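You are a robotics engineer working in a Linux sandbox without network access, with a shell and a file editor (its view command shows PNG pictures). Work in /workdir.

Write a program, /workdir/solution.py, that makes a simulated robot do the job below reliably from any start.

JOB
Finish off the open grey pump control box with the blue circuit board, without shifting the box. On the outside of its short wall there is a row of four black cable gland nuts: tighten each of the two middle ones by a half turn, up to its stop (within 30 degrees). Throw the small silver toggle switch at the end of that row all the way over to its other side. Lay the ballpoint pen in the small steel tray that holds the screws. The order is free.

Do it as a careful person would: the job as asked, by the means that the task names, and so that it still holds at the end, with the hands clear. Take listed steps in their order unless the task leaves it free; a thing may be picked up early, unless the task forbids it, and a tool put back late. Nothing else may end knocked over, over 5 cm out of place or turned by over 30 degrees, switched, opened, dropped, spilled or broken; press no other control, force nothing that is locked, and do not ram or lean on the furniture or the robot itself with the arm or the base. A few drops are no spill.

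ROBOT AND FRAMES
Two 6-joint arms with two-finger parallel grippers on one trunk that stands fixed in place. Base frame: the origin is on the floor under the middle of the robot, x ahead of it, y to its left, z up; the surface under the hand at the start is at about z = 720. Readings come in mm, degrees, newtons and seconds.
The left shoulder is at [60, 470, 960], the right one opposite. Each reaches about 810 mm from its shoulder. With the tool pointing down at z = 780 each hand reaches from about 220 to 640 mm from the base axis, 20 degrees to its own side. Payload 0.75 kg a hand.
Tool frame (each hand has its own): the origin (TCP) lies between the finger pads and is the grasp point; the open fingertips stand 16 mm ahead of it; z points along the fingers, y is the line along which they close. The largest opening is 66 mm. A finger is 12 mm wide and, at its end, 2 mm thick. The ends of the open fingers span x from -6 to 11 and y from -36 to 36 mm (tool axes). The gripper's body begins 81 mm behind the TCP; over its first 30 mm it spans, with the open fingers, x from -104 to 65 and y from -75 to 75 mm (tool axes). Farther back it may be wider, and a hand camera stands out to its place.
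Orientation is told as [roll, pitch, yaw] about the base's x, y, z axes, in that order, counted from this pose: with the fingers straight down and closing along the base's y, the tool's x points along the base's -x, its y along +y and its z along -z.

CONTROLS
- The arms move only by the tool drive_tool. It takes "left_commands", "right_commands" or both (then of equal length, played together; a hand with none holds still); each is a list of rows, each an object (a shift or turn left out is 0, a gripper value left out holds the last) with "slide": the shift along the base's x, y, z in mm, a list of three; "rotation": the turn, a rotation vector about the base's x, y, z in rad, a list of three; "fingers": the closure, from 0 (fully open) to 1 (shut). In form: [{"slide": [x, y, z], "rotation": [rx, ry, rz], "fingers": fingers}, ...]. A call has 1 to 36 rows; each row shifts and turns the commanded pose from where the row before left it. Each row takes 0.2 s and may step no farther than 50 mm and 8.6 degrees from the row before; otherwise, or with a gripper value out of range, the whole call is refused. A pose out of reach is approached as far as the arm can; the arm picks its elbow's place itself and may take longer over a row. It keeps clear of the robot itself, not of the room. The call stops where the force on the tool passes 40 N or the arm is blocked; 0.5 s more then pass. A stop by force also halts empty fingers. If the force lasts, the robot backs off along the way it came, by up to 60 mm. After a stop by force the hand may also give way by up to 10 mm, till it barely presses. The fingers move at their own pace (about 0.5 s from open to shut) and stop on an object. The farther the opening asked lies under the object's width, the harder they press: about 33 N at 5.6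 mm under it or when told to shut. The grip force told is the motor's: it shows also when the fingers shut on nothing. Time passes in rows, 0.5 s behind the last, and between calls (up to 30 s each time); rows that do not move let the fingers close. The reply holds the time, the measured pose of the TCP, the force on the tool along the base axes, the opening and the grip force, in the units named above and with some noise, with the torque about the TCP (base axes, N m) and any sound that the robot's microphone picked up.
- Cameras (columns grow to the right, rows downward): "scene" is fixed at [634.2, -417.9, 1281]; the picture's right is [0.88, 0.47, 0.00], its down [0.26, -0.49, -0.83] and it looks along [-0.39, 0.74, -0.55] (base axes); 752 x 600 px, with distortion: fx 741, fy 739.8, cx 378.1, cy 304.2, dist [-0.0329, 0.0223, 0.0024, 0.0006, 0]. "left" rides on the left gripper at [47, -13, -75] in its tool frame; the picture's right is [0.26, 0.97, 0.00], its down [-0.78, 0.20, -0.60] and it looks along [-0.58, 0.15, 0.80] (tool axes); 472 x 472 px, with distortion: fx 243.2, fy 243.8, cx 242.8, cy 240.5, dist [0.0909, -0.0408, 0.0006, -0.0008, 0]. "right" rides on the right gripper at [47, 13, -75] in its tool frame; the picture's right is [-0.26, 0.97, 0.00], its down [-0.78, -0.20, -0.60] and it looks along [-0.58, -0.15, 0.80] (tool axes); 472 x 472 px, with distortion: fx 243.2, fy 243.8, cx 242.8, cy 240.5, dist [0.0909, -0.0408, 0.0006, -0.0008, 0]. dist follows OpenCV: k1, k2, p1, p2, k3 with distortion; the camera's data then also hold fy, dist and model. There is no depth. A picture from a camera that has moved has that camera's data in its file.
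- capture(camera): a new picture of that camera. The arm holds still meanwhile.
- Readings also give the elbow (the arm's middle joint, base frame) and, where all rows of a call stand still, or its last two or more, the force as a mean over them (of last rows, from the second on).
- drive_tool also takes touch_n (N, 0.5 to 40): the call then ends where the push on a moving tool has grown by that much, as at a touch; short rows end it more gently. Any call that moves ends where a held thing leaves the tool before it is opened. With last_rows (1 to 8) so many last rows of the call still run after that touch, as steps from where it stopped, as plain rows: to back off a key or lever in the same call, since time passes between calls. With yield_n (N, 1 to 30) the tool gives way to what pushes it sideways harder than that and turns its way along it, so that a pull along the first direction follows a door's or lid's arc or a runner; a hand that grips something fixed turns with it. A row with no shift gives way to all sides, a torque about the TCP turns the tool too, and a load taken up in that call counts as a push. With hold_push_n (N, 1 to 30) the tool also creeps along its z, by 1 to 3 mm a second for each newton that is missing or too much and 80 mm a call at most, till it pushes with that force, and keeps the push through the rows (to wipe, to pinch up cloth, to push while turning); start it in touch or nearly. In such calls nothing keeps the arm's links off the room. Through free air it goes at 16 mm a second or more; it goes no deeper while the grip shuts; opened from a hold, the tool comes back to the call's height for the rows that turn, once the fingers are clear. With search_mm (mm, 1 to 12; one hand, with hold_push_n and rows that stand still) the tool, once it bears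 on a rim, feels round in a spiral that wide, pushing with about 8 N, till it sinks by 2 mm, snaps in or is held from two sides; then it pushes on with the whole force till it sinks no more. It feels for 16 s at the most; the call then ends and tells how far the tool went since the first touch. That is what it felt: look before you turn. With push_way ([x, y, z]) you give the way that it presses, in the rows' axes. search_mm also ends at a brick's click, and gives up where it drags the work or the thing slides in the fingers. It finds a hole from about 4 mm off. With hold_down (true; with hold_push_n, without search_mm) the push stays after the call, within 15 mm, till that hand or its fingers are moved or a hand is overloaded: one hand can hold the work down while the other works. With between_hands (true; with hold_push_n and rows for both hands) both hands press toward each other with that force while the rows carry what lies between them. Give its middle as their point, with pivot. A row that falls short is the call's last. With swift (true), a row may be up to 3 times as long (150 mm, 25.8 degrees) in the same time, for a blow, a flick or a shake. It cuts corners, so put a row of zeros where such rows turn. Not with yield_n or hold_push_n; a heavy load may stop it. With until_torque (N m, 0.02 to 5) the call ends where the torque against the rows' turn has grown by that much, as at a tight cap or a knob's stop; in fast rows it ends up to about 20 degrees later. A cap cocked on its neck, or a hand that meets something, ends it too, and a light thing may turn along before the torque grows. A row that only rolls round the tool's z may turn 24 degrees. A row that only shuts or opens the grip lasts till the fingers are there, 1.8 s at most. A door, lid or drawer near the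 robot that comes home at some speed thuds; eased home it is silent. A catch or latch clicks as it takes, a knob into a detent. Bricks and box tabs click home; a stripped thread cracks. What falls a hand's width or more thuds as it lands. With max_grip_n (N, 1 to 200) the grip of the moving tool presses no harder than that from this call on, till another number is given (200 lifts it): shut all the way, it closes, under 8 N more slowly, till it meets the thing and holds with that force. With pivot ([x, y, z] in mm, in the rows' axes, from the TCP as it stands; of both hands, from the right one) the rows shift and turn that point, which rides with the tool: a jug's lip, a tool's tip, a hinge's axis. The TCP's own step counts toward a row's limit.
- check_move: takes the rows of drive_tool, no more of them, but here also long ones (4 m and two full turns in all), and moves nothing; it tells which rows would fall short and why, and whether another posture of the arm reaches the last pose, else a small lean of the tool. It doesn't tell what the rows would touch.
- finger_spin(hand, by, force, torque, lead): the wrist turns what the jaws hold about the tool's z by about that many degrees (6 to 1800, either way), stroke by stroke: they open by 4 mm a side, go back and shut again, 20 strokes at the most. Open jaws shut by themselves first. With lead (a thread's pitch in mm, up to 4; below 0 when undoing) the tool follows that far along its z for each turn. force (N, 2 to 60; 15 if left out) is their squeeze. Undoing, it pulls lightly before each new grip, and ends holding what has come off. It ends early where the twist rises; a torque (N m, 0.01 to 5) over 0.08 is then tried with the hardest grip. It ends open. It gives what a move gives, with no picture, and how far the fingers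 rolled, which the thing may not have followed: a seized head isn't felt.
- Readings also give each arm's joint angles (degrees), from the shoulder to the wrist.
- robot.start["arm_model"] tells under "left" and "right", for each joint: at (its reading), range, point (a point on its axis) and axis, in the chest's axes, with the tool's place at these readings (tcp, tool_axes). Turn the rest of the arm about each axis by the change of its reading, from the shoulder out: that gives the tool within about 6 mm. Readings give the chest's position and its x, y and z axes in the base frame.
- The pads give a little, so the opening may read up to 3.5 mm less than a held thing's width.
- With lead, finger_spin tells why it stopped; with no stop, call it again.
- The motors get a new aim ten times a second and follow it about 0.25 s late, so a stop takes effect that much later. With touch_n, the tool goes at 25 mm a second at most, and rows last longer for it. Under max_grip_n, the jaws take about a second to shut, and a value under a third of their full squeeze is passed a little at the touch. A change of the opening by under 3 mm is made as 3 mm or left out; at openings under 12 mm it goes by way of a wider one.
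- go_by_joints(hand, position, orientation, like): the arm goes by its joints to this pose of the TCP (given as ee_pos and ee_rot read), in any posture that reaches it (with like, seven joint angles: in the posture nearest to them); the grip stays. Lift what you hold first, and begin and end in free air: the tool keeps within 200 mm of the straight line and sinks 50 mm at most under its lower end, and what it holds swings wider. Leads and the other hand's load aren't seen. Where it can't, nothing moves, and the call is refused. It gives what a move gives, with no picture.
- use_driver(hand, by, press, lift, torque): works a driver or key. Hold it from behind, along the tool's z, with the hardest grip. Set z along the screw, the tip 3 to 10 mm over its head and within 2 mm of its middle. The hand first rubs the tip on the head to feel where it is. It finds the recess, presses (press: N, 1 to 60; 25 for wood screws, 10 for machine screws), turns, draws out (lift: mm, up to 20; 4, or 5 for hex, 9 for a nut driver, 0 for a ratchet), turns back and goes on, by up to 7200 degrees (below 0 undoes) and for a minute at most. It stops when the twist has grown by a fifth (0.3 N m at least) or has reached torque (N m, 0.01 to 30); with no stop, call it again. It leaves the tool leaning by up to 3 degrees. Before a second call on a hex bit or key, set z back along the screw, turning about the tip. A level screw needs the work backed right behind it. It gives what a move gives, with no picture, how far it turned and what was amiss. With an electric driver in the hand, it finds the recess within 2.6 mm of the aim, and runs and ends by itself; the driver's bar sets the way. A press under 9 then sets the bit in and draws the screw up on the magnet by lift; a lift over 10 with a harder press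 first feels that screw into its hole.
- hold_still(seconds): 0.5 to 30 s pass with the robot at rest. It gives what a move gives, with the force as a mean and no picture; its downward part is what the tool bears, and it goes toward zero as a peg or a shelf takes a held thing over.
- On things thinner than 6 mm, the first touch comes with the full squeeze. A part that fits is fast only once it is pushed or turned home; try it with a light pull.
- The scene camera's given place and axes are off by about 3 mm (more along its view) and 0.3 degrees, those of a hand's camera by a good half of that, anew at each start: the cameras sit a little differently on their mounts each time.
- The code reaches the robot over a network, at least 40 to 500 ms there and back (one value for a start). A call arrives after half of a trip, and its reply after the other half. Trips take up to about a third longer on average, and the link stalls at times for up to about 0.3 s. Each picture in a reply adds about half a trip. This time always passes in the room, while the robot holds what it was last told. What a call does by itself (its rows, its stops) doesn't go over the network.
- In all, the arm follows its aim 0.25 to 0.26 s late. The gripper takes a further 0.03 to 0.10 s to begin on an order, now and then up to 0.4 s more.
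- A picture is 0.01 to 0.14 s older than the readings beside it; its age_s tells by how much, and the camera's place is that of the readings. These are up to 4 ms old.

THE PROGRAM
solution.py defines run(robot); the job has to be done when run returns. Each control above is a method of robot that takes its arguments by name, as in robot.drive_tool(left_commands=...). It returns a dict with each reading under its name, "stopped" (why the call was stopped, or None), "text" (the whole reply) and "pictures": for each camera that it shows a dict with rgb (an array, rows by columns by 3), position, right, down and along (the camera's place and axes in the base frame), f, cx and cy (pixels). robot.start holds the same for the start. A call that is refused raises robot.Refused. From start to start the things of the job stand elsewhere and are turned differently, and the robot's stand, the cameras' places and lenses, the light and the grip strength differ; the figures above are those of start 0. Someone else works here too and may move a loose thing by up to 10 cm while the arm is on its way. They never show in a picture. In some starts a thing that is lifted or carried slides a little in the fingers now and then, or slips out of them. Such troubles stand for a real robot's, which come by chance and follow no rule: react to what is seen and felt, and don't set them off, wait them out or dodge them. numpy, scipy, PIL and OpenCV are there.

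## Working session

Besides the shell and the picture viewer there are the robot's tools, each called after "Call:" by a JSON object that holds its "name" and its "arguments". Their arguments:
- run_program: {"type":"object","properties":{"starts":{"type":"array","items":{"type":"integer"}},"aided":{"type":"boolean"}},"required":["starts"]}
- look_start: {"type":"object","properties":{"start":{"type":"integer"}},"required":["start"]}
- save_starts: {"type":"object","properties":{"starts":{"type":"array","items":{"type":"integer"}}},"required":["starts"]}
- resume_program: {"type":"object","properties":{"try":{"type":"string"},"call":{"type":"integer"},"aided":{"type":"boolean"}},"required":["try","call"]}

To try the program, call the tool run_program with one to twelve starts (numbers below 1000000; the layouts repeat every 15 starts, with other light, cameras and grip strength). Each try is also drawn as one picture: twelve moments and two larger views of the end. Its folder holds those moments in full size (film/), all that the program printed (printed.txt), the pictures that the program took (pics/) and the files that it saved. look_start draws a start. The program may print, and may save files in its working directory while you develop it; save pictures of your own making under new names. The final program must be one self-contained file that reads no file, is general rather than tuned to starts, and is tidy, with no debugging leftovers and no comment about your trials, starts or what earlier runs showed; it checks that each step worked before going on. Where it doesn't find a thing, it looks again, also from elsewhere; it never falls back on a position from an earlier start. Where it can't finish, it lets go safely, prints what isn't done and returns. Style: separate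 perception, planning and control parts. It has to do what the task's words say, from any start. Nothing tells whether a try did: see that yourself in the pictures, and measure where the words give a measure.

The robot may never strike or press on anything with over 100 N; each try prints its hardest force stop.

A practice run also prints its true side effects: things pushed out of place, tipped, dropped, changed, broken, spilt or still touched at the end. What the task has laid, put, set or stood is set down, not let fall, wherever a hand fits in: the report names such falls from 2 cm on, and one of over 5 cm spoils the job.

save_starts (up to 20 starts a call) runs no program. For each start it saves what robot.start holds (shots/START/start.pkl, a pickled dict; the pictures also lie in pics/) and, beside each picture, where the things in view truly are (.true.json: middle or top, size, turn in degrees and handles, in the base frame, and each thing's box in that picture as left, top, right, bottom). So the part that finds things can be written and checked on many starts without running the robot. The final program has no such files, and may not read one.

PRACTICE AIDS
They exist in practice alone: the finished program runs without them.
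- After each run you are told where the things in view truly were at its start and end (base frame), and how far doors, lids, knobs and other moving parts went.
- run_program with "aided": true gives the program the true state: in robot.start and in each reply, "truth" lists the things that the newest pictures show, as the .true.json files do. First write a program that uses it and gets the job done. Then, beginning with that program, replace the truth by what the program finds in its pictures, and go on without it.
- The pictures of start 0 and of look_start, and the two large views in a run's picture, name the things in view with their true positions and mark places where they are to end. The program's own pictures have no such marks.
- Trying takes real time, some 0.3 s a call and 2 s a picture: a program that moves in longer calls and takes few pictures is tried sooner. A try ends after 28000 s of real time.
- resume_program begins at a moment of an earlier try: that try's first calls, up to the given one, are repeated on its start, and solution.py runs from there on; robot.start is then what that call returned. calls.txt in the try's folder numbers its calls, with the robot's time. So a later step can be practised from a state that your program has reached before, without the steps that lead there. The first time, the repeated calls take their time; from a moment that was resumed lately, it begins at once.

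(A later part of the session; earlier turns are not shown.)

View /workdir/v/h0.png

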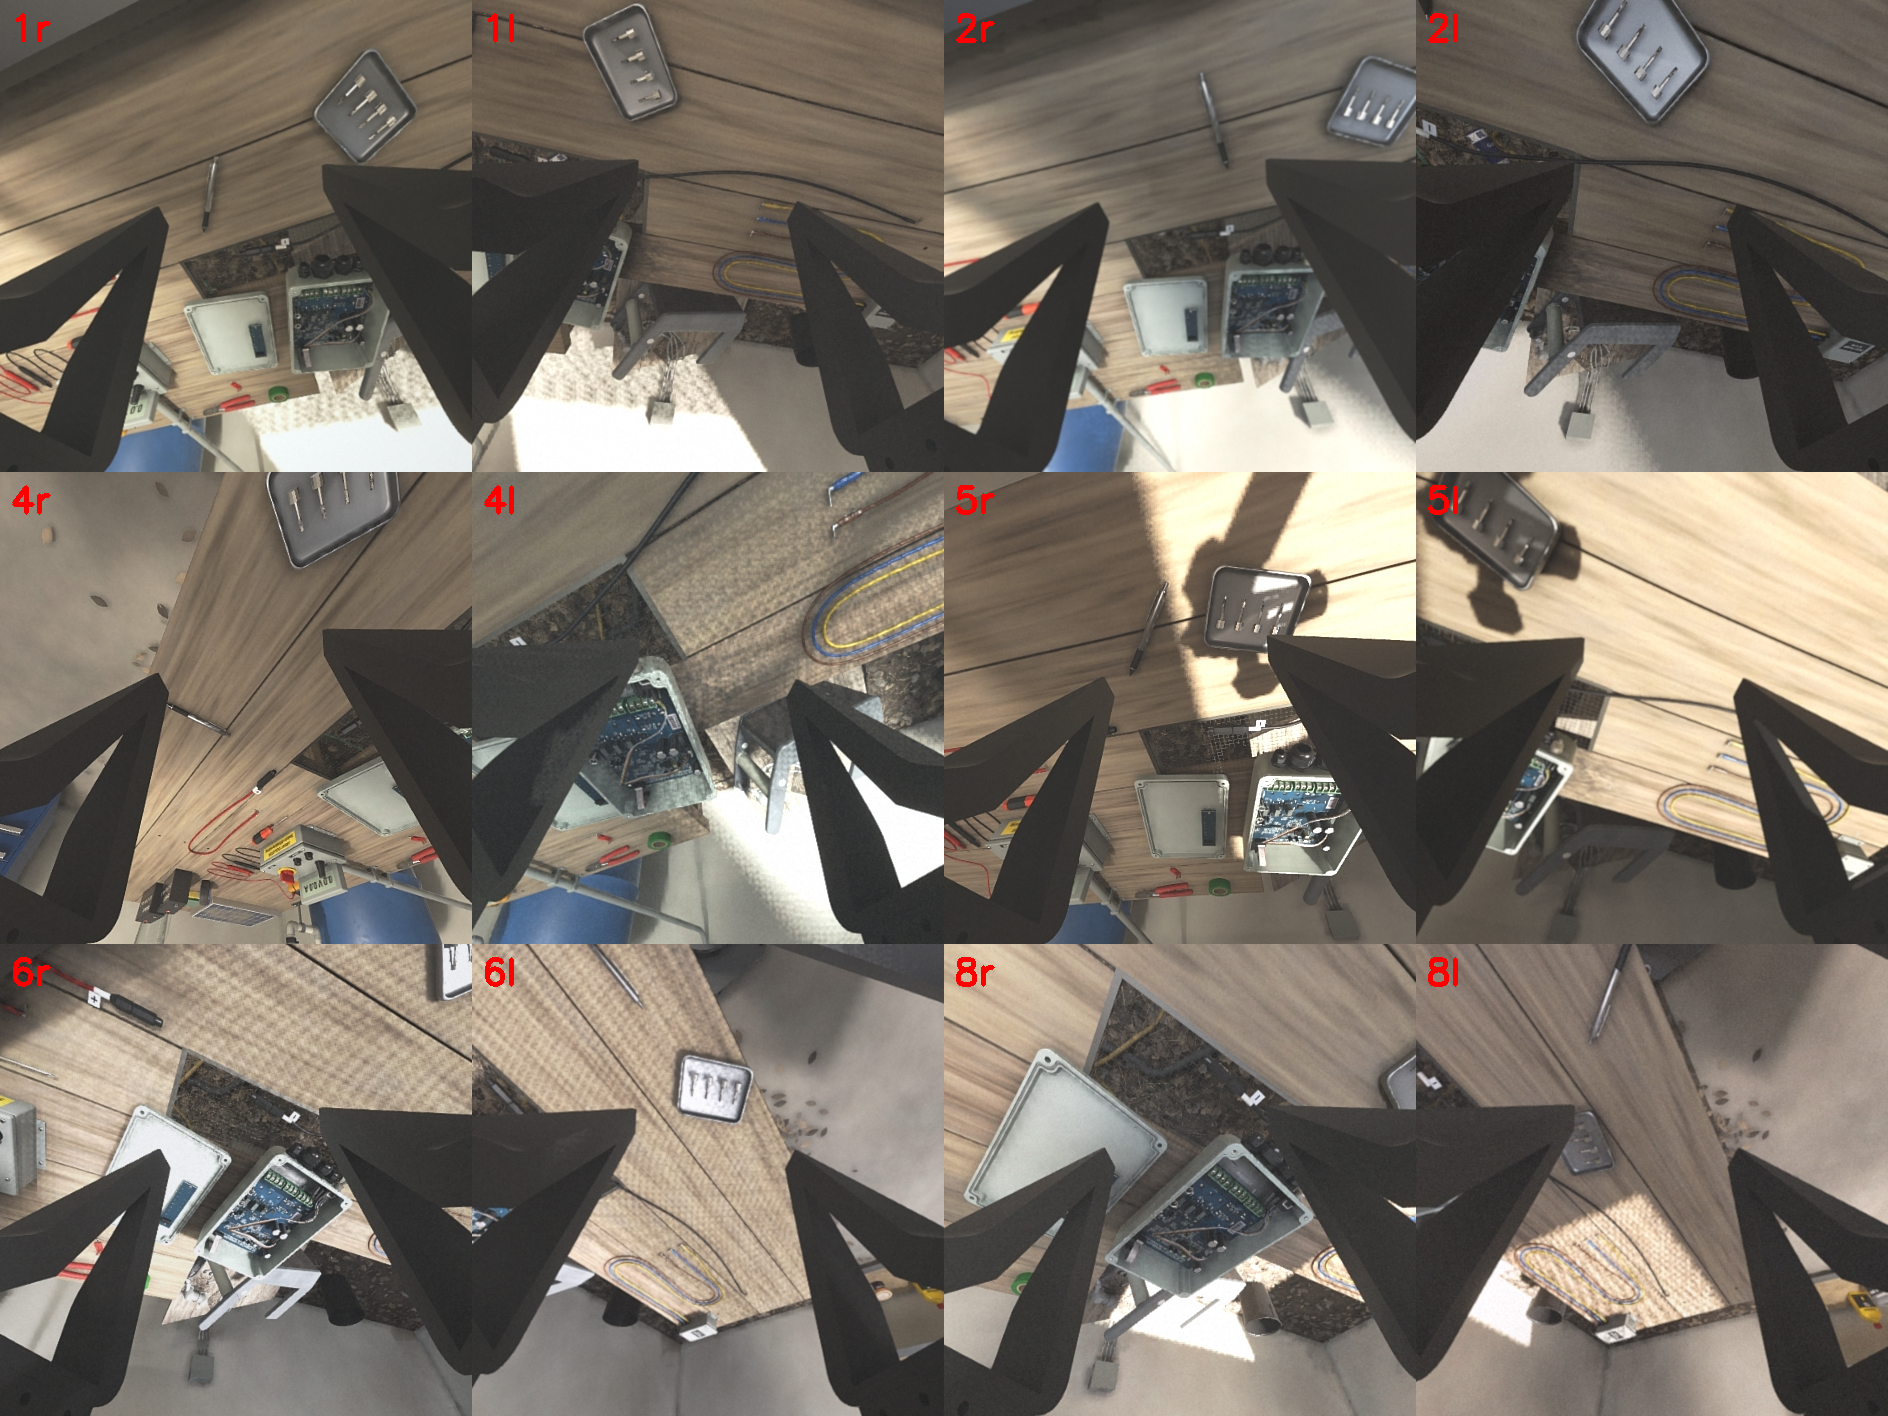

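```bash
mkdir -p /workdir/dev; cd /workdir; cat > dev/base.py <<'E'
import numpy as np, cv2, pickle
from scipy.spatial.transform import Rotation as Rot
R_DOWN=np.diag([-1.,1.,-1.])
def rv(v): return Rot.from_rotvec(v).as_matrix()
def logr(R): return Rot.from_matrix(R).as_rotvec()
def pose_of(r,h): return np.array(r[h+'_ee_pos'],float), Rot.from_euler('xyz',r[h+'_ee_rot'],degrees=True).as_matrix()@R_DOWN
def unit(v): v=np.array(v,float); return v/np.linalg.norm(v)
def tool_R(axis,phi,theta=0):
    a=unit(axis); up=np.array([0,0,1.]); y=np.cross(up,a)
    z=a*np.cos(np.radians(phi))-up*np.sin(np.radians(phi))
    return rv(a*np.radians(theta))@np.column_stack([np.cross(y,z),y,z])
E
cat dev/base.py > solution.py; cat >> solution.py <<'E'
LOG=[]
def run(robot):
    r=robot.start
    T={t['name']:t for t in r['truth']} if isinstance(r['truth'],list) else None
    print(type(r['truth']), str(r['truth'])[:600])
    h='left'
    a=unit([0.978,-0.208,0]); nut=np.array([592,58,767.])
    st={'r':r}
    cmd=list(pose_of(r,h))
    def go(p,R,f=None):
        d=p-cmd[0]; w=logr(R@cmd[1].T)
        n=int(max(1,np.ceil(np.linalg.norm(d)/25),np.ceil(np.degrees(np.linalg.norm(w))/6)))
        row={'slide':list(d/n),'rotation':list(w/n)}
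        if f is not None: row['fingers']=f
        r=robot.drive_tool(**{h+'_commands':[row]*n})
        cmd[0]=p; cmd[1]=R
        q,Q=pose_of(r,h)
        print('t',r['time_s'],'err',(q-p).round(1),np.degrees(logr(Q@R.T)).round(1),r['stopped'],r[h+'_ft_force'],r[h+'_joint angles'],list(r['pictures']))
        st['r']=r
        return r
    def cap(c):
        r=robot.capture(camera=c); LOG.append(r); return r
    R=tool_R(a,90)
    r=go(nut+[-60,0,160],R); print(r['text']); print(r.keys())
    for k in range(3): go(cmd[0],R)
    r=cap(h); print(r['text']); print(r.keys())
    go(nut+[0,0,80],R); cap(h)
    go(nut+[10,10,55],R); cap(h)
    R=tool_R(a,110); go(nut+[10,10,55],R); cap(h)
    for phi in (60,40):
        R=tool_R(a,phi)
        for d in (120,70,45):
            go(nut-R[:,2]*d+R[:,1]*15,R); cap(h)
        cap('scene')
    go(cmd[0]+R[:,1]*50,R); cap(h)
    go(cmd[0],R,1.0); cap(h); cap('scene')
    go(cmd[0],R,0.5); cap(h)
    for k in range(4): go(cmd[0]+[0,-1,0],R)
    for k in range(4): go(cmd[0]+[0,1,0],R)
    for k in range(4): go(cmd[0]+[0,0,1],R)
    for k in range(4): go(cmd[0]+[0,0,-1],R)
    pickle.dump(LOG,open('log.pkl','wb'))
E
```

```text
(no output)
```

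Call:
{"name": "run_program", "arguments": {"starts": [10], "aided": true}}

```text
start 10: the program ran to its end; ended at 33 s after 48 calls; force stops 1, the hardest at 40 N; side effects: none; picture: runs/002_start10/film.png
truly, at the start (base frame, mm): ballpoint pen middle [351.0, -136.0, 724.0], turned 103.0 degrees; screw tray middle [418.0, 122.0, 728.0], turned 1.0 degrees; pump gland nut middle [592.0, 57.0, 767.0], turned to 0.0 degrees (shut 0.0, open 180.0); solar gland nut middle [602.0, 92.0, 767.0], turned to 0.0 degrees (shut 0.0, open 180.0); mode switch middle [606.0, 135.0, 784.0], turned to -25.0 degrees (shut -25.0, open 25.0); knurled cover screw middle [421.0, 155.0, 728.0], turned 50.0 degrees; black array lead middle [517.0, 332.0, 723.0]; knurled cover screw middle [421.0, 132.0, 728.0], turned 50.0 degrees; knurled cover screw middle [422.0, 109.0, 728.0], turned 50.0 degrees; knurled cover screw middle [422.0, 86.0, 728.0], turned 50.0 degrees; W fork lug middle [548.0, 405.0, 724.0], turned -33.0 degrees; battery gland nut middle [609.0, 116.0, 767.0], turned to 0.0 degrees (shut 0.0, open 180.0); V fork lug middle [580.0, 405.0, 724.0], turned -27.0 degrees; U fork lug middle [612.0, 405.0, 724.0], turned -22.0 degrees; sensor gland nut middle [589.0, 26.0, 767.0], turned to 0.0 degrees (shut 0.0, open 180.0); B+ terminal screw middle [681.0, 114.0, 766.0], turned to 0.0 degrees (shut 0.0, open 360.0)
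truly, at the end (base frame, mm): ballpoint pen middle [351.0, -136.0, 724.0], turned 103.0 degrees; screw tray middle [418.0, 122.0, 728.0], turned 1.0 degrees; pump gland nut middle [592.0, 57.0, 767.0], turned to 0.0 degrees (shut 0.0, open 180.0); solar gland nut middle [602.0, 92.0, 767.0], turned to 0.0 degrees (shut 0.0, open 180.0); mode switch middle [606.0, 135.0, 784.0], turned to -25.0 degrees (shut -25.0, open 25.0); knurled cover screw middle [421.0, 155.0, 728.0], turned 50.0 degrees; knurled cover screw middle [421.0, 132.0, 728.0], turned 50.0 degrees; battery gland nut middle [609.0, 116.0, 767.0], turned to 0.0 degrees (shut 0.0, open 180.0); knurled cover screw middle [422.0, 109.0, 728.0], turned 50.0 degrees; knurled cover screw middle [422.0, 86.0, 728.0], turned 50.0 degrees; black array lead middle [517.0, 332.0, 723.0]; sensor gland nut middle [589.0, 26.0, 767.0], turned to 0.0 degrees (shut 0.0, open 180.0); B+ terminal screw middle [681.0, 114.0, 766.0], turned to 0.0 degrees (shut 0.0, open 360.0); B- terminal screw middle [679.0, 104.0, 766.0], turned to 0.0 degrees (shut 0.0, open 360.0); P+ terminal screw middle [677.0, 95.0, 766.0], turned to 0.0 degrees (shut 0.0, open 360.0); P- terminal screw middle [675.0, 86.0, 766.0], turned to 0.0 degrees (shut 0.0, open 360.0)
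truly, parts that move: pump gland nut turns from 0 (shut) to 180 (open) degrees: 0 at the start, 0 to 0 on the way, 0 at the end; solar gland nut turns from 0 (shut) to 180 (open) degrees: 0 at the start, 0 to 0 on the way, 0 at the end; mode switch turns from -25 (shut) to 25 (open) degrees: -25 at the start, -25 to -25 on the way, -25 at the end; battery gland nut turns from 0 (shut) to 180 (open) degrees: 0 at the start, 0 to 0 on the way, 0 at the end; sensor gland nut turns from 0 (shut) to 180 (open) degrees: 0 at the start, 0 to 0 on the way, 0 at the end; B+ terminal screw turns from 0 (shut) to 360 (open) degrees: 0 at the start, 0 to 0 on the way, 0 at the end; U terminal screw turns from 0 (shut) to 360 (open) degrees: 0 at the start, 0 to 0 on the way, 0 at the end; P- terminal screw turns from 0 (shut) to 360 (open) degrees: 0 at the start, 0 to 0 on the way, 0 at the end
 117.0, -110.0, 41.4, 140.2] []
t 16.8 err [-94.9  57.1  77.7] [ -3.9 -13.3   2.1] None [-10.0, 9.9, 4.7] [52.4, 27.9, 0.0, 114.0, -113.1, 40.4, 142.1] []
t 17.9 err [-93.1  54.3  63.1] [ -3.2 -12.4   2.1] None [9.4, -11.2, -10.7] [46.3, 26.7, 0.0, 120.0, -124.0, 39.0, 150.0] []
t 19.2 err [-93.4  54.8  63.6] [ -3.3 -12.2   1.9] None [8.4, -10.4, -10.4] [46.1, 26.4, 0.0, 120.2, -124.3, 38.5, 150.2] []
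t 20.4 err [-93.7  54.9  63.8] [ -3.4 -12.4   1.7] None [9.6, -10.0, -8.9] [46.1, 26.4, 0.0, 120.4, -124.8, 38.7, 150.6] []
t 21.2 err [-93.8  56.2  63.8] [ -3.4 -12.4   1.8] None [6.5, -5.6, -8.8] [46.1, 26.4, 0.0, 120.4, -124.7, 38.7, 150.6] []
t 22.0 err [-94.   57.6  64.1] [ -3.5 -12.4   1.9] None [3.1, -1.3, -4.4] [46.1, 26.4, 0.0, 120.4, -124.7, 38.7, 150.6] []
t 22.8 err [-94.   58.5  64.3] [ -3.5 -12.4   1.9] None [2.6, -0.3, -5.5] [46.1, 26.4, 0.0, 120.4, -124.7, 38.7, 150.6] []
t 23.6 err [-94.4  59.7  64.1] [ -3.3 -12.3   2. ] None [0.7, 1.2, -7.1] [46.2, 26.3, 0.0, 120.4, -124.2, 38.7, 150.3] []
t 24.3 err [-94.3  58.9  64.1] [ -3.3 -12.2   2.1] None [0.2, 0.9, -6.5] [46.2, 26.3, 0.0, 120.4, -124.0, 38.7, 150.1] []
t 25.1 err [-94.2  57.4  64.5] [ -3.3 -12.3   1.9] None [1.7, -4.3, -6.5] [46.2, 26.3, 0.0, 120.4, -124.2, 38.7, 150.1] []
t 25.9 err [-94.1  56.5  64.8] [ -3.2 -12.4   1.8] None [5.8, -8.4, -7.1] [46.1, 26.3, 0.0, 120.4, -124.4, 38.7, 150.2] []
t 26.6 err [-93.9  56.   64.6] [ -3.3 -12.4   1.8] None [8.6, -10.5, -9.3] [46.0, 26.3, 0.0, 120.5, -124.6, 38.7, 150.4] []
t 27.4 err [-93.7  56.8  63.5] [ -3.3 -12.4   2. ] None [8.5, -8.2, -11.7] [46.0, 26.2, 0.0, 120.5, -124.5, 38.7, 150.4] []
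t 28.2 err [-93.8  57.   62.4] [ -3.3 -12.3   1.9] None [5.4, -6.6, -11.1] [46.0, 26.2, 0.0, 120.5, -124.4, 38.6, 150.2] []
t 29.0 err [-94.3  56.8  62.2] [ -3.2 -12.3   2. ] None [7.0, -7.3, -11.9] [46.0, 26.1, 0.0, 120.6, -124.3, 38.6, 150.1] []
t 29.7 err [-94.   57.   62.1] [ -3.2 -12.3   2. ] None [5.6, -7.3, -11.7] [46.0, 25.9, 0.0, 120.6, -124.1, 38.5, 149.9] []
t 30.5 err [-94.   57.   63.5] [ -3.2 -12.3   2. ] None [6.4, -7.6, -9.2] [46.0, 25.9, 0.0, 120.6, -124.1, 38.5, 149.9] []
t 31.3 err [-94.   57.   64.5] [ -3.2 -12.3   2. ] None [5.0, -4.8, -7.0] [46.0, 25.8, 0.0, 120.6, -124.1, 38.5, 149.9] []
t 32.0 err [-94.   56.3  65.8] [ -3.4 -12.4   1.8] None [4.7, -6.2, -5.9] [46.0, 25.8, 0.0, 120.6, -124.4, 38.5, 150.1] []
t 32.8 err [-94.   56.1  67. ] [ -3.5 -12.4   1.9] None [3.1, -3.4, -3.2] [46.0, 25.8, 0.0, 120.6, -124.5, 38.5, 150.4] []
```

```bash
cd /workdir/runs/002_start10; ls . pics film; head -c 7000 printed.txt | cut -c1-400; head -30 calls.txt | cut -c1-200
```

```text
.:
calls.txt
film
film.png
log.pkl
pics
printed.txt
solution.py

film:
00_0s.png
01_6s.png
02_6s.png
03_12s.png
04_13s.png
05_17s.png
06_17s.png
07_19s.png
08_25s.png
09_31s.png
10_31s.png
11_33s.png

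pics:
000_left.json
000_left.png
000_right.json
000_right.png
000_scene.json
000_scene.png
005_left.json
005_left.png
008_left.json
008_left.png
010_left.json
010_left.png
012_left.json
012_left.png
014_left.json
014_left.png
017_left.json
017_left.png
019_left.json
019_left.png
020_scene.json
020_scene.png
022_left.json
022_left.png
024_left.json
024_left.png
026_left.json
026_left.png
027_scene.json
027_scene.png
029_left.json
029_left.png
031_left.json
031_left.png
032_scene.json
032_scene.png
034_left.json
034_left.png
<class 'list'> [{'name': 'ballpoint pen', 'centre': [351.0, -136.0, 724.0], 'size': [138.0, 12.0, 10.0], 'yaw': 103.0, 'tilt': 22, 'foot_top_z': [717.0, 731.0]}, {'name': 'screw tray', 'centre': [418.0, 122.0, 728.0], 'size': [90.0, 110.0, 16.0], 'yaw': 1.0, 'tilt': 0, 'foot_top_z': [720.0, 736.0]}, {'name': 'pump gland nut', 'centre': [592.0, 57.0, 767.0], 'handles': [[595.0, 57.0, 767.0]], 'move
t 2.2 err [-21.5  48.5  16.8] [-0.5 -0.3  3. ] None [-10.9, 9.5, -1.5] [38.9, 59.1, 0.0, 15.4, 0.2, 105.0, 29.9] []
time_s: 2.2
left_ee_pos: [510.5, 106.5, 943.8]
left_ee_rot: [-0.4, -0.4, -9.0]
left_ft_force: [-10.9, 9.5, -1.5]
left_wrist_torque: [-0.08, -0.19, -0.01]
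left_gripper_width: 65.9
left_grasp_force: 0.0
left_joint angles: [38.9, 59.1, 0.0, 15.4, 0.2, 105.0, 29.9]
left_elbow: [284.1, 288.9, 1062.8]
left hand out of reach, approached as far as the arm can: row 8 (row 8: the arm is stretched; short by 7.0 mm and 0.0 degrees)
right_ee_pos: [338.3, -104.7, 1032.6]
right_ee_rot: [-0.5, 0.4, 0.1]
right_ft_force: [5.0, 6.1, 4.6]
right_wrist_torque: [-0.28, 0.25, 0.04]
right_gripper_width: 65.9
right_grasp_force: 0.1
right_joint angles: [52.7, 20.7, 0.0, 66.9, 0.1, 93.1, 52.6]
right_elbow: [158.0, -341.0, 1219.9]
left joints allow a turn about the tool's z of: [200.0, -140.0]
chest position: [0.0, -0.1, 960.1]
chest axes: [[1.0, 0.0, 0.0], [0.0, 1.0, 0.0], [0.0, 0.0, 1.0]]
dict_keys(['stopped', 'text', 'time_s', 'left_ee_pos', 'left_ee_rot', 'left_ft_force', 'left_wrist_torque', 'left_gripper_width', 'left_grasp_force', 'left_joint angles', 'left_elbow', 'left hand out of reach, approached as far as the arm can', 'right_ee_pos', 'right_ee_rot', 'right_ft_force', 'right_wrist_torque', 'right_gripper_width', 'right_grasp_force', 'right_joint angles', 'right_elbow', "l
t 2.9 err [-23.2  48.6  11.8] [0.2 0.4 2.9] None [-7.9, 7.6, 0.9] [38.9, 60.0, 0.0, 14.5, 0.2, 105.9, 29.9] []
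t 3.7 err [-22.9  48.3  12.9] [0.  0.2 2.9] None [-9.4, 8.6, -0.9] [38.9, 60.0, 0.0, 14.2, 0.2, 105.9, 29.9] []
t 4.5 err [-23.   48.2  12.8] [0.  0.2 2.9] None [-10.4, 8.8, -0.2] [39.0, 60.0, 0.0, 14.2, 0.2, 105.9, 29.9] []
taken
dict_keys(['stopped', 'text', 'taken', 'truth', 'pictures'])
t 6.1 err [-90.6  54.2  61.8] [3.1 4.  2.7] stopped in row 2 (left hand): the force on the tool passed its limit at 40 N (the readings are from after the stop); the commanded pose is now the measured one [-2.0, 1.2, -4.0] [38.9, 60.4, 0.0, 19.8, 0.3, 104.9, 29.7] []
t 7.1 err [-94.   53.9  50. ] [3.8 5.1 2.7] None [30.9, -23.5, -0.1] [37.8, 60.3, 0.0, 27.1, 0.3, 99.0, 28.4] []
t 8.2 err [-93.8  54.5  70.2] [ -0.4 -13.4   2.3] None [-6.9, 4.1, 1.1] [37.3, 65.1, 0.0, 13.8, 1.4, 108.2, 28.2] []
t 10.7 err [-88.6  53.8  65.5] [ -2.5 -12.4   2.9] None [11.1, -13.3, -2.3] [50.6, 15.9, 0.0, 103.9, -49.3, 36.1, 76.2] []
t 12.0 err [-96.2  57.1  75.6] [ -3.1 -13.2   2.4] None [-11.5, 11.7, 3.2] [48.9, 20.9, 0.0, 103.8, -55.8, 31.2, 82.5] []
t 13.1 err [-96.2  57.   75.8] [ -3.2 -13.1   2.5] None [-11.6, 10.1, 4.6] [47.8, 24.8, 0.0, 102.2, -59.0, 29.3, 85.5] []
t 14.6 err [-90.8  53.4  62.9] [ -2.9 -12.3   2.4] None [9.5, -13.3, -7.5] [58.6, 18.1, 0.0, 121.4, -102.4, 43.0, 134.9] []
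t 15.9 err [-93.8  55.7  77.5] [ -4.  -13.5   2.1] None [-7.7, 8.4, 4.8] [54.5, 24.0, 0.0, 117.0, -110.0, 41.4, 140.2] []
t 16.8 err [-94.9  57.1  77.7] [ -3.9 -13.3   2.1] None [-10.0, 9.9, 4.7] [52.4, 27.9, 0.0, 114.0, -113.1, 40.4, 142.1] []
t 17.9 err [-93.1  54.3  63.1] [ -3.2 -12.4   2.1] None [9.4, -11.2, -10.7] [46.3, 26.7, 0.0, 120.0, -124.0, 39.0, 150.0] []
t 19.2 err [-93.4  54.8  63.6] [ -3.3 -12.2   1.9] None [8.4, -10.4, -10.4] [46.1, 26.4, 0.0, 120.2, -124.3, 38.5, 150.2] []
t 20.4 err [-93.7  54.9  63.8] [ -3.4 -12.4   1.7] None [9.6, -10.0, -8.9] [46.1, 26.4, 0.0, 120.4, -124.8, 38.7, 150.6] []
t 21.2 err [-93.8  56.2  63.8] [ -3.4 -12.4   1.8] None [6.5, -5.6, -8.8] [46.1, 26.4, 0.0, 120.4, -124.7, 38.7, 150.6] []
t 22.0 err [-94.   57.6  64.1] [ -3.5 -12.4   1.9] None [3.1, -1.3, -4.4] [46.1, 26.4, 0.0, 120.4, -124.7, 38.7, 150.6] []
t 22.8 err [-94.   58.5  64.3] [ -3.5 -12.4   1.9] None [2.6, -0.3, -5.5] [46.1, 26.4, 0.0, 120.4, -124.7, 38.7, 150.6] []
t 23.6 err [-94.4  59.7  64.1] [ -3.3 -12.3   2. ] None [0.7, 1.2, -7.1] [46.2, 26.3, 0.0, 120.4, -124.2, 38.7, 150.3] []
t 24.3 err [-94.3  58.9  64.1] [ -3.3 -12.2   2.1] None [0.2, 0.9, -6.5] [46.2, 26.3, 0.0, 120.4, -124.0, 38.7, 150.1] []
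t 25.1 err [-94.2  57.4  64.5] [ -3.3 -12.3   1.9] None [1.7, -4.3, -6.5] [46.2, 26.3, 0.0, 120.4, -124.2, 38.7, 150.1] []
t 25.9 err [-94.1  56.5  64.8] [ -3.2 -12.4   1.8] None [5.8, -8.4, -7.1] [46.1, 26.3, 0.0, 120.4, -124.4, 38.7, 150.2] []
t 26.6 err [-93.9  56.   64.6] [ -3.3 -12.4   1.8] None [8.6, -10.5, -9.3] [46.0, 26.3, 0.0, 120.5, -124.6, 38.7, 150.4] []
t 27.4 err [-93.7  56.8  63.5] [ -3.3 -12.4   2. ] None [8.5, -8.2, -11.7] [46.0, 26.2, 0.0, 120.5, -124.5, 38.7, 150.4] []
t 28.2 err [-93.8  57.   62.4] [ -3.3 -12.3   1.9] None [5.4, -6.6, -11.1] [46.0, 26.2, 0.0, 120.5, -124.4, 38.6, 150.2] []
t 29.0 err [-94.3  56.8  62.2] [ -3.2 -12.3   2. ] None [7.0, -7.3, -11.9] [46.0, 26.1, 0.0, 120.6, -124.3, 38.6, 150.1] []
t 29.7 err [-94.   57.   62.1] [ -3.2 -12.3   2. ] None [5.6, -7.3, -11.7] [46.0, 25.9, 0.0, 120.6, -124.1, 38.5, 149.9] []
t 30.5 err [-94.   57.   63.5] [ -3.2 -12.3   2. ] None [6.4, -7.6, -9.2] [46.0, 25.9, 0.0, 120.6, -124.1, 38.5, 149.9] []
t 31.3 err [-94.   57.   64.5] [ -3.2 -12.3   2. ] None [5.0, -4.8, -7.0] [46.0, 25.8, 0.0, 120.6, -124.1, 38.5, 149.9] []
t 32.0 err [-94.   56.3  65.8] [ -3.4 -12.4   1.8] None [4.7, -6.2, -5.9] [46.0, 25.8, 0.0, 120.6, -124.4, 38.5, 150.1] []
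t 32.8 err [-94.   56.1  67. ] [ -3.5 -12.4   1.9] None [3.1, -3.4, -3.2] [46.0, 25.8, 0.0, 120.6, -124.5, 38.5, 150.4] []
1 2.2 s drive_tool
2 2.9 s drive_tool
3 3.7 s drive_tool
4 4.5 s drive_tool
5 4.5 s capture
6 6.1 s drive_tool
7 6.1 s capture
8 7.1 s drive_tool
9 7.2 s capture
10 8.2 s drive_tool
11 8.3 s capture
12 10.7 s drive_tool
13 10.8 s capture
14 12.0 s drive_tool
15 12.1 s capture
16 13.1 s drive_tool
17 13.1 s capture
18 13.2 s capture
19 14.6 s drive_tool
20 14.7 s capture
21 15.9 s drive_tool
22 16.0 s capture
23 16.8 s drive_tool
24 16.8 s capture
25 16.9 s capture
26 17.9 s drive_tool
27 18.0 s capture
28 19.2 s drive_tool
29 19.3 s capture
30 19.4 s capture
```

View /workdir/runs/002_start10/film.png

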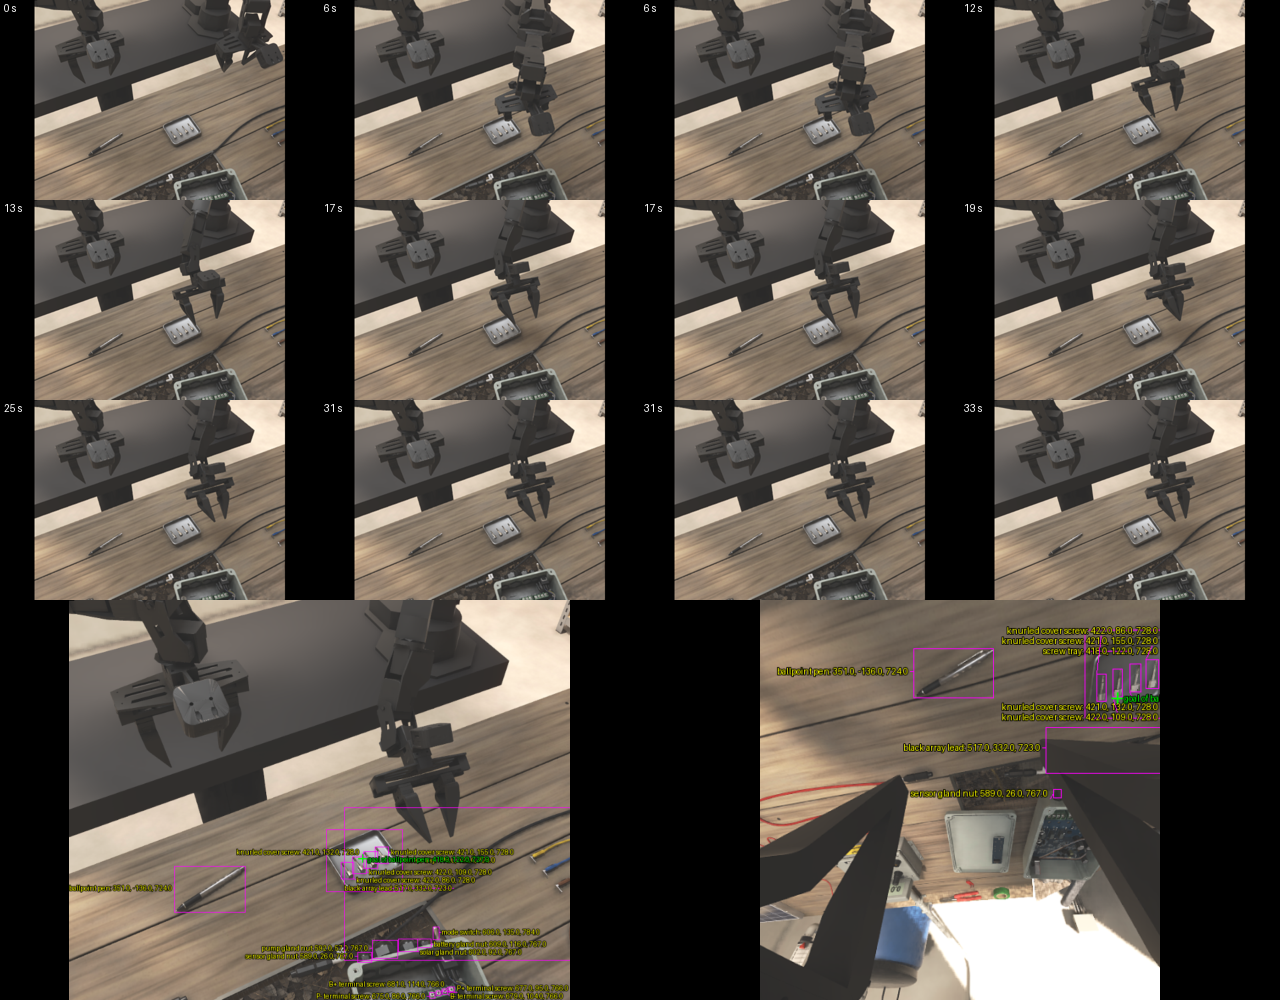

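```bash
cd /workdir; cat >> dev/base.py <<'E'
UP=(59.55,300.); FORE=300.; HAND=199.8
LIM=np.radians([[-175,175],[-104,70],[2,178],[-175,175],[-105,126],[-175,175]])
def rx(a): c,s=np.cos(a),np.sin(a); return np.array([[1,0,0],[0,c,-s],[0,s,c]])
def ry(a): c,s=np.cos(a),np.sin(a); return np.array([[c,0,s],[0,1,0],[-s,0,c]])
def rz(a): c,s=np.cos(a),np.sin(a); return np.array([[c,-s,0],[s,c,0],[0,0,1]])
FL=np.array([[0,0,1.],[0,1,0],[-1,0,0]])
def sh(h): return np.array([60,470. if h=='left' else -470.,960.])
def fk(h,q):
    m=-1 if h=='left' else 1
    R=rz(m*q[0])@ry(q[1]); p=sh(h)+R@[UP[0],0,UP[1]]
    R=R@ry(q[2]-np.pi/2); p=p+R[:,0]*FORE
    R=R@rx(m*q[3])@ry(q[4])@rx(m*q[5])
    return p+R[:,0]*HAND,R@FL
def ik(h,p,R,near=None):
    m=-1 if h=='left' else 1
    w=p-R[:,2]*HAND-sh(h); az=np.arctan2(w[1],w[0]); r=np.hypot(w[0],w[1]); d=np.linalg.norm(w)
    L=np.hypot(*UP); off=np.arctan2(*UP)
    c=(d*d-L*L-FORE**2)/(2*L*FORE)
    if abs(c)>1: return None
    b=np.arccos(c); q1=np.arctan2(r,w[2])-np.arctan2(FORE*np.sin(b),L+FORE*c)-off; q2=b+off
    M=(rz(az)@ry(q1+q2-np.pi/2)).T@R@FL.T
    out=[]
    for s in (1,-1):
        out.append(np.array([m*az,q1,q2,m*np.arctan2(s*M[1,0],-s*M[2,0]),s*np.arccos(np.clip(M[0,0],-1,1)),m*np.arctan2(s*M[0,1],s*M[0,2])]))
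    if near is None: return out[0]
    return min(out,key=lambda q:np.abs(q-near).sum())
def joints_of(r,h): return np.radians(np.delete(r[h+'_joint angles'],2))
def jac(h,q):
    p,R=fk(h,q); J=np.zeros((6,6))
    for j in range(6):
        e=q.copy(); e[j]+=1e-5; a,A=fk(h,e); J[:3,j]=(a-p)/1e-5; J[3:,j]=logr(A@R.T)/1e-5
    return J
def camR(p): return np.column_stack([p['right'],p['down'],p['along']])
def Kof(p): return np.array([[p['f'],0,p['cx']],[0,p['fy'],p['cy']],[0,0,1.]])
def proj(p,X,pos=None,R=None):
    pos=p['position'] if pos is None else pos; R=camR(p) if R is None else R
    c=(np.asarray(X,float)-pos)@R; x=c[...,0]/c[...,2]; y=c[...,1]/c[...,2]
    k1,k2,p1,p2,k3=p['dist']; r2=x*x+y*y; g=1+k1*r2+k2*r2*r2
    return np.stack([p['f']*(x*g+2*p1*x*y+p2*(r2+2*x*x))+p['cx'],p['fy']*(y*g+p1*(r2+2*y*y)+2*p2*x*y)+p['cy']],-1)
E
cat > t1.py <<'E'
import sys; sys.path.insert(0,'dev')
from base import *
from scipy.optimize import least_squares
import json
np.set_printoptions(suppress=True,precision=2,linewidth=200)
for i in range(15):
    d=pickle.load(open(f'shots/{i}/start.pkl','rb'))
    for h in ['left','right']:
        am=d['arm_model'][h]; q=np.radians(np.delete(am['at'],2)); p,R=fk(h,q)
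        P,Q=pose_of(d,h); pic=d['pictures'][h]
        if i<2: print(i,h,p-np.array(am['tcp'])-[0,0,960],p-P,np.degrees(logr(R@Q.T)),np.degrees(ik(h,p,R)-q), Q.T@(pic['position']-P), (Q.T@camR(pic)).T.round(4).tolist())
        T=[t for t in json.load(open(f'shots/{i}/pics/000_{h}.true.json'))['things'] if 'box' in t and 'corners' not in t and min(t['box'])>0 and max(t['box'])<470 and t['name']!='screw tray']
        if len(T)<5: continue
        X=np.array([t['centre'] for t in T]); U=np.array([[(t['box'][0]+t['box'][2])/2,(t['box'][1]+t['box'][3])/2] for t in T])
        f=lambda x:np.r_[(proj(pic,X,P+x[:3]+rv(x[3:])@(pic['position']-P),rv(x[3:])@camR(pic))-U).ravel(),x[:3]/30]
        s=least_squares(f,np.zeros(6),loss='soft_l1')
        print('   ',i,h,len(T),s.x[:3],np.degrees(s.x[3:]),np.abs(s.fun).mean().round(2))
E
python3 t1.py
```

```text
0 left [-0.03  0.   -0.03] [-0.03 -0.2  -0.13] [ 0.03  0.07 -0.08] [ 0.  0. -0. -0.  0.  0.] [ 46.15 -12.71 -74.57] [[0.2565, 0.9665, 0.0003], [-0.7761, 0.2061, -0.5959], [-0.5761, 0.1526, 0.8029]]
    0 left 8 [  3.43 -11.13   9.58] [-1.92  4.12  2.59] 0.62
0 right [-0.11 -0.03 -0.04] [-0.11 -0.03  0.06] [-0.05  0.04  0.08] [ 0.  0. -0. -0.  0.  0.] [ 47.07  11.61 -75.96] [[-0.2545, 0.967, 0.0018], [-0.776, -0.2032, -0.5971], [-0.5772, -0.1534, 0.8021]]
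    0 right 9 [-10.49  12.75  13.94] [ 2.2   4.23 -1.52] 0.81
1 left [-0.08  0.01 -0.15] [-0.18  0.11 -0.35] [ 0.03  0.09 -0.08] [ 0.  0.  0. -0. -0. -0.] [ 47.22 -11.51 -74.73] [[0.2554, 0.9669, -0.0017], [-0.7756, 0.2037, -0.5974], [-0.5772, 0.1538, 0.8019]]
    1 left 8 [ 0.72 -8.63  4.46] [-0.71  0.82 -2.05] 0.17
1 right [-0.07  0.04 -0.06] [ 0.03  0.04 -0.16] [-0.02  0.01  0.07] [ 0.  0. -0.  0.  0. -0.] [ 46.61  12.72 -75.79] [[-0.2556, 0.9668, -0.0011], [-0.7748, -0.2055, -0.5979], [-0.5782, -0.152, 0.8016]]
    1 right 10 [7.27 0.6  5.58] [ 3.53  2.73 -3.54] 0.47
    2 left 6 [ 15.34 -27.25  -0.36] [5.26 3.59 2.73] 0.57
    2 right 9 [16.26 -1.66  1.62] [3.26 2.79 2.47] 0.64
    5 left 9 [ 6.08 -4.96 10.91] [-3.09  5.79  6.54] 1.88
    5 right 10 [ 7.68 12.14 12.36] [-5.51  4.71 -0.12] 1.41
    6 left 5 [ -1.02 -11.08  -6.66] [ 2.37 -1.27  1.59] 0.24
    6 right 6 [-3.24 -8.8  -0.73] [ 5.08  1.72 -5.48] 0.25
    7 right 5 [ 1.02 -4.87 -7.1 ] [ 0.62 -0.97  1.55] 0.35
    8 right 9 [-8.05  8.48 -4.43] [ 1.14 -1.28  1.45] 2.43
    9 left 7 [ 2.65 -6.8   4.74] [-1.21  0.92 -1.92] 0.2
    10 left 7 [-5.29 14.31  0.03] [-0.4   2.36 -1.07] 0.2
    10 right 5 [22.72 27.8  19.99] [-6.95 -1.77  1.59] 0.62
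    12 left 8 [ -7.32 -16.21   1.64] [3.07 1.18 2.63] 1.37
    12 right 7 [ 5.46 10.73  7.03] [-7.26 -0.71 -2.12] 0.69
    13 left 6 [-0.17 -1.52 -2.28] [ 1.99 -1.39  2.96] 0.13
    14 right 10 [ 2.67  6.56 -2.83] [-0.39 -4.25  7.57] 0.28
```

```bash
cd /workdir; cat > dev/arm0.py <<'E'
class Arm:
    def __init__(s,robot,h):
        s.robot=robot; s.h=h; s.r=robot.start; s.qc=s.q(); s.log=[]; s.pics=[]
    def q(s): return ik(s.h,*pose_of(s.r,s.h),joints_of(s.r,s.h))
    def send(s,qs,f=None,**kw):
        rows=[]; p,R=fk(s.h,s.qc)
        for q in qs:
            a,A=fk(s.h,q); row={'slide':(a-p).tolist(),'rotation':logr(A@R.T).tolist()}
            if f is not None: row['fingers']=f
            rows.append(row); p,R=a,A
        s.r=s.robot.drive_tool(**{s.h+'_commands':rows},**kw); s.qc=qs[-1]
        if s.r['stopped']: print('STOP',s.r['stopped']); s.qc=s.q()
        for k in s.r:
            if 'reach' in k: print(k,s.r[k])
        s.log.append((s.qc.copy(),s.q(),s.r[s.h+'_ft_force'],s.r[s.h+'_wrist_torque']))
    def goq(s,q,f=None,step=20):
        p,R=fk(s.h,s.qc); a,A=fk(s.h,q)
        n=int(min(36,max(1,np.ceil(np.linalg.norm(a-p)/step),np.ceil(np.degrees(np.abs(q-s.qc).max())/(step/4)))))
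        s.send([s.qc+(q-s.qc)*(k+1)/n for k in range(n)],f)
    def go(s,p,R,f=None):
        q=ik(s.h,p,R,s.qc)
        if q is None or q[2]<0.5: print('unreach',p); return False
        s.goq(q,f); return True
    def cap(s,c=None,tag=''):
        c=c or s.h
        r=s.robot.capture(camera=c); p=r['pictures'][c]
        p.update(cam=c,tag=tag,truth=r.get('truth'),hand=s.h,pose=pose_of(s.r,s.h),q=s.q(),qc=s.qc.copy(),width=s.r[s.h+'_gripper_width']); s.pics.append(p); return p
E
cat dev/base.py dev/arm0.py > solution.py; cat >> solution.py <<'E'
def run(robot):
    T={t['name']:t for t in robot.start['truth']}
    t=T['pump gland nut']; a=unit(t['axis']); nut=np.array(t['centre'])
    h='left' if nut[1]>-20 else 'right'
    A=Arm(robot,h)
    R=tool_R(a,50)
    A.go(nut-R[:,2]*220+R[:,1]*15,R); A.cap()
    q0=A.qc.copy()
    for sg in (1,-1,1,-1):
        A.goq(q0+sg*np.radians(4))
        A.goq(A.qc)
    for k in range(12): A.goq(A.qc+np.radians(0.3))
    for k in range(12): A.goq(A.qc-np.radians(0.3))
    for phi in (70,55,40):
        R=tool_R(a,phi)
        for d in (130,85,58):
            if A.go(nut-R[:,2]*d+R[:,1]*15,R): A.cap()
        A.cap('scene')
    p=nut-R[:,2]*70+R[:,1]*70
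    A.go(p,R); A.cap()
    p=nut-R[:,2]*70-R[:,1]*40
    A.go(p,R); A.cap()
    p=nut-R[:,2]*150
    for f in (0,.25,.5,.75,1):
        A.go(p,R,f); A.go(p,R,f); A.cap(); print(f,A.r[h+'_gripper_width'])
    A.cap('scene')
    pickle.dump((A.log,A.pics),open('log.pkl','wb'))
E
```

```text
(no output)
```

Call:
{"name": "run_program", "arguments": {"starts": [9,14], "aided": true}}

```text
start 9: the program ran to its end; ended at 90 s after 75 calls; force stops 0; side effects: none; picture: runs/003_start9/film.png
truly, at the start (base frame, mm): ballpoint pen middle [284.0, -172.0, 724.0], turned -23.0 degrees; screw tray middle [275.0, 100.0, 728.0], turned -78.0 degrees; pump gland nut middle [492.0, -43.0, 767.0], turned to 0.0 degrees (shut 0.0, open 180.0); solar gland nut middle [502.0, -8.0, 767.0], turned to 0.0 degrees (shut 0.0, open 180.0); mode switch middle [506.0, 35.0, 784.0], turned to -25.0 degrees (shut -25.0, open 25.0); knurled cover screw middle [308.0, 103.0, 728.0], turned -30.0 degrees; knurled cover screw middle [286.0, 99.0, 728.0], turned -30.0 degrees; knurled cover screw middle [263.0, 94.0, 728.0], turned -30.0 degrees; knurled cover screw middle [241.0, 89.0, 728.0], turned -30.0 degrees; black array lead middle [417.0, 232.0, 723.0]; battery gland nut middle [509.0, 16.0, 767.0], turned to 0.0 degrees (shut 0.0, open 180.0); sensor gland nut middle [489.0, -74.0, 767.0], turned to 0.0 degrees (shut 0.0, open 180.0); minus array plug middle [451.0, -130.0, 729.0], turned 171.0 degrees; W fork lug middle [448.0, 305.0, 724.0], turned -33.0 degrees; V fork lug middle [480.0, 305.0, 724.0], turned -27.0 degrees; B- terminal screw middle [579.0, 4.0, 766.0], turned to 0.0 degrees (shut 0.0, open 360.0)
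truly, at the end (base frame, mm): ballpoint pen middle [284.0, -172.0, 724.0], turned -23.0 degrees; screw tray middle [275.0, 100.0, 728.0], turned -78.0 degrees; pump gland nut middle [492.0, -43.0, 767.0], turned to 0.0 degrees (shut 0.0, open 180.0); solar gland nut middle [502.0, -8.0, 767.0], turned to 0.0 degrees (shut 0.0, open 180.0); mode switch middle [506.0, 35.0, 784.0], turned to -25.0 degrees (shut -25.0, open 25.0); sensor gland nut middle [489.0, -74.0, 767.0], turned to 0.0 degrees (shut 0.0, open 180.0); battery gland nut middle [509.0, 16.0, 767.0], turned to 0.0 degrees (shut 0.0, open 180.0); knurled cover screw middle [308.0, 103.0, 728.0], turned -30.0 degrees; knurled cover screw middle [286.0, 99.0, 728.0], turned -30.0 degrees; minus array plug middle [451.0, -130.0, 729.0], turned 171.0 degrees; knurled cover screw middle [263.0, 94.0, 728.0], turned -30.0 degrees; knurled cover screw middle [241.0, 89.0, 728.0], turned -30.0 degrees; P- terminal screw middle [575.0, -14.0, 766.0], turned to 0.0 degrees (shut 0.0, open 360.0); B- terminal screw middle [579.0, 4.0, 766.0], turned to 0.0 degrees (shut 0.0, open 360.0); speed knob middle [592.0, -111.0, 773.0], turned to 0.0 degrees (shut 0.0, open 270.0); timer knob middle [624.0, -118.0, 773.0], turned to 0.0 degrees (shut 0.0, open 270.0)
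truly, parts that move: pump gland nut turns from 0 (shut) to 180 (open) degrees: 0 at the start, 0 to 0 on the way, 0 at the end; solar gland nut turns from 0 (shut) to 180 (open) degrees: 0 at the start, 0 to 0 on the way, 0 at the end; mode switch turns from -25 (shut) to 25 (open) degrees: -25 at the start, -25 to -25 on the way, -25 at the end; battery gland nut turns from 0 (shut) to 180 (open) degrees: 0 at the start, 0 to 0 on the way, 0 at the end; sensor gland nut turns from 0 (shut) to 180 (open) degrees: 0 at the start, 0 to 0 on the way, 0 at the end; B- terminal screw turns from 0 (shut) to 360 (open) degrees: 0 at the start, 0 to 0 on the way, 0 at the end; P- terminal screw turns from 0 (shut) to 360 (open) degrees: 0 at the start, 0 to 0 on the way, 0 at the end; speed knob turns from 0 (shut) to 270 (open) degrees: 0 at the start, 0 to 0 on the way, 0 at the end
0 66.0
0.25 50.0
0.5 33.0
0.75 16.0
1 0.0

start 14: the program ran to its end; ended at 66 s after 75 calls; force stops 0; side effects: none; picture: runs/003_start14/film.png
truly, at the start (base frame, mm): ballpoint pen middle [252.0, -107.0, 724.0], turned -17.0 degrees; screw tray middle [252.0, 58.0, 728.0], turned -16.0 degrees; pump gland nut middle [542.0, 8.0, 767.0], turned to 0.0 degrees (shut 0.0, open 180.0); solar gland nut middle [552.0, 42.0, 767.0], turned to 0.0 degrees (shut 0.0, open 180.0); mode switch middle [556.0, 85.0, 784.0], turned to -25.0 degrees (shut -25.0, open 25.0); knurled cover screw middle [246.0, 23.0, 728.0], turned 32.0 degrees; knurled cover screw middle [252.0, 45.0, 728.0], turned 32.0 degrees; knurled cover screw middle [258.0, 67.0, 728.0], turned 32.0 degrees; knurled cover screw middle [265.0, 89.0, 728.0], turned 32.0 degrees; minus array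 plug middle [501.0, -80.0, 729.0], turned 171.0 degrees; sensor gland nut middle [539.0, -24.0, 767.0], turned to 0.0 degrees (shut 0.0, open 180.0); black array lead middle [467.0, 282.0, 723.0]; battery gland nut middle [559.0, 66.0, 767.0], turned to 0.0 degrees (shut 0.0, open 180.0); W fork lug middle [498.0, 355.0, 724.0], turned -33.0 degrees; TANK terminal screw middle [608.0, -41.0, 766.0], turned to 0.0 degrees (shut 0.0, open 360.0); COM2 terminal screw middle [610.0, -32.0, 766.0], turned to 0.0 degrees (shut 0.0, open 360.0)
truly, at the end (base frame, mm): ballpoint pen middle [252.0, -107.0, 724.0], turned -17.0 degrees; screw tray middle [252.0, 58.0, 728.0], turned -16.0 degrees; pump gland nut middle [542.0, 8.0, 767.0], turned to 0.0 degrees (shut 0.0, open 180.0); solar gland nut middle [552.0, 42.0, 767.0], turned to 0.0 degrees (shut 0.0, open 180.0); mode switch middle [556.0, 85.0, 784.0], turned to -25.0 degrees (shut -25.0, open 25.0); sensor gland nut middle [539.0, -24.0, 767.0], turned to 0.0 degrees (shut 0.0, open 180.0); battery gland nut middle [559.0, 66.0, 767.0], turned to 0.0 degrees (shut 0.0, open 180.0); minus array plug middle [501.0, -80.0, 729.0], turned 171.0 degrees; knurled cover screw middle [265.0, 89.0, 728.0], turned 32.0 degrees; knurled cover screw middle [258.0, 67.0, 728.0], turned 32.0 degrees; knurled cover screw middle [252.0, 45.0, 728.0], turned 32.0 degrees; W terminal screw middle [616.0, 2.0, 766.0], turned to 0.0 degrees (shut 0.0, open 360.0); WELL terminal screw middle [614.0, -13.0, 766.0], turned to 0.0 degrees (shut 0.0, open 360.0); V terminal screw middle [618.0, 11.0, 766.0], turned to 0.0 degrees (shut 0.0, open 360.0); COM1 terminal screw middle [612.0, -23.0, 766.0], turned to 0.0 degrees (shut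 0.0, open 360.0); knurled cover screw middle [246.0, 23.0, 728.0], turned 32.0 degrees
truly, parts that move: pump gland nut turns from 0 (shut) to 180 (open) degrees: 0 at the start, 0 to 0 on the way, 0 at the end; solar gland nut turns from 0 (shut) to 180 (open) degrees: 0 at the start, 0 to 0 on the way, 0 at the end; mode switch turns from -25 (shut) to 25 (open) degrees: -25 at the start, -25 to -25 on the way, -25 at the end; sensor gland nut turns from 0 (shut) to 180 (open) degrees: 0 at the start, 0 to 0 on the way, 0 at the end; battery gland nut turns from 0 (shut) to 180 (open) degrees: 0 at the start, 0 to 0 on the way, 0 at the end; TANK terminal screw turns from 0 (shut) to 360 (open) degrees: 0 at the start, 0 to 0 on the way, 0 at the end; COM2 terminal screw turns from 0 (shut) to 360 (open) degrees: 0 at the start, 0 to 0 on the way, 0 at the end; W terminal screw turns from 0 (shut) to 360 (open) degrees: 0 at the start, 0 to 0 on the way, 0 at the end
0 65.9
0.25 49.9
0.5 33.0
0.75 17.0
1 0.0
```

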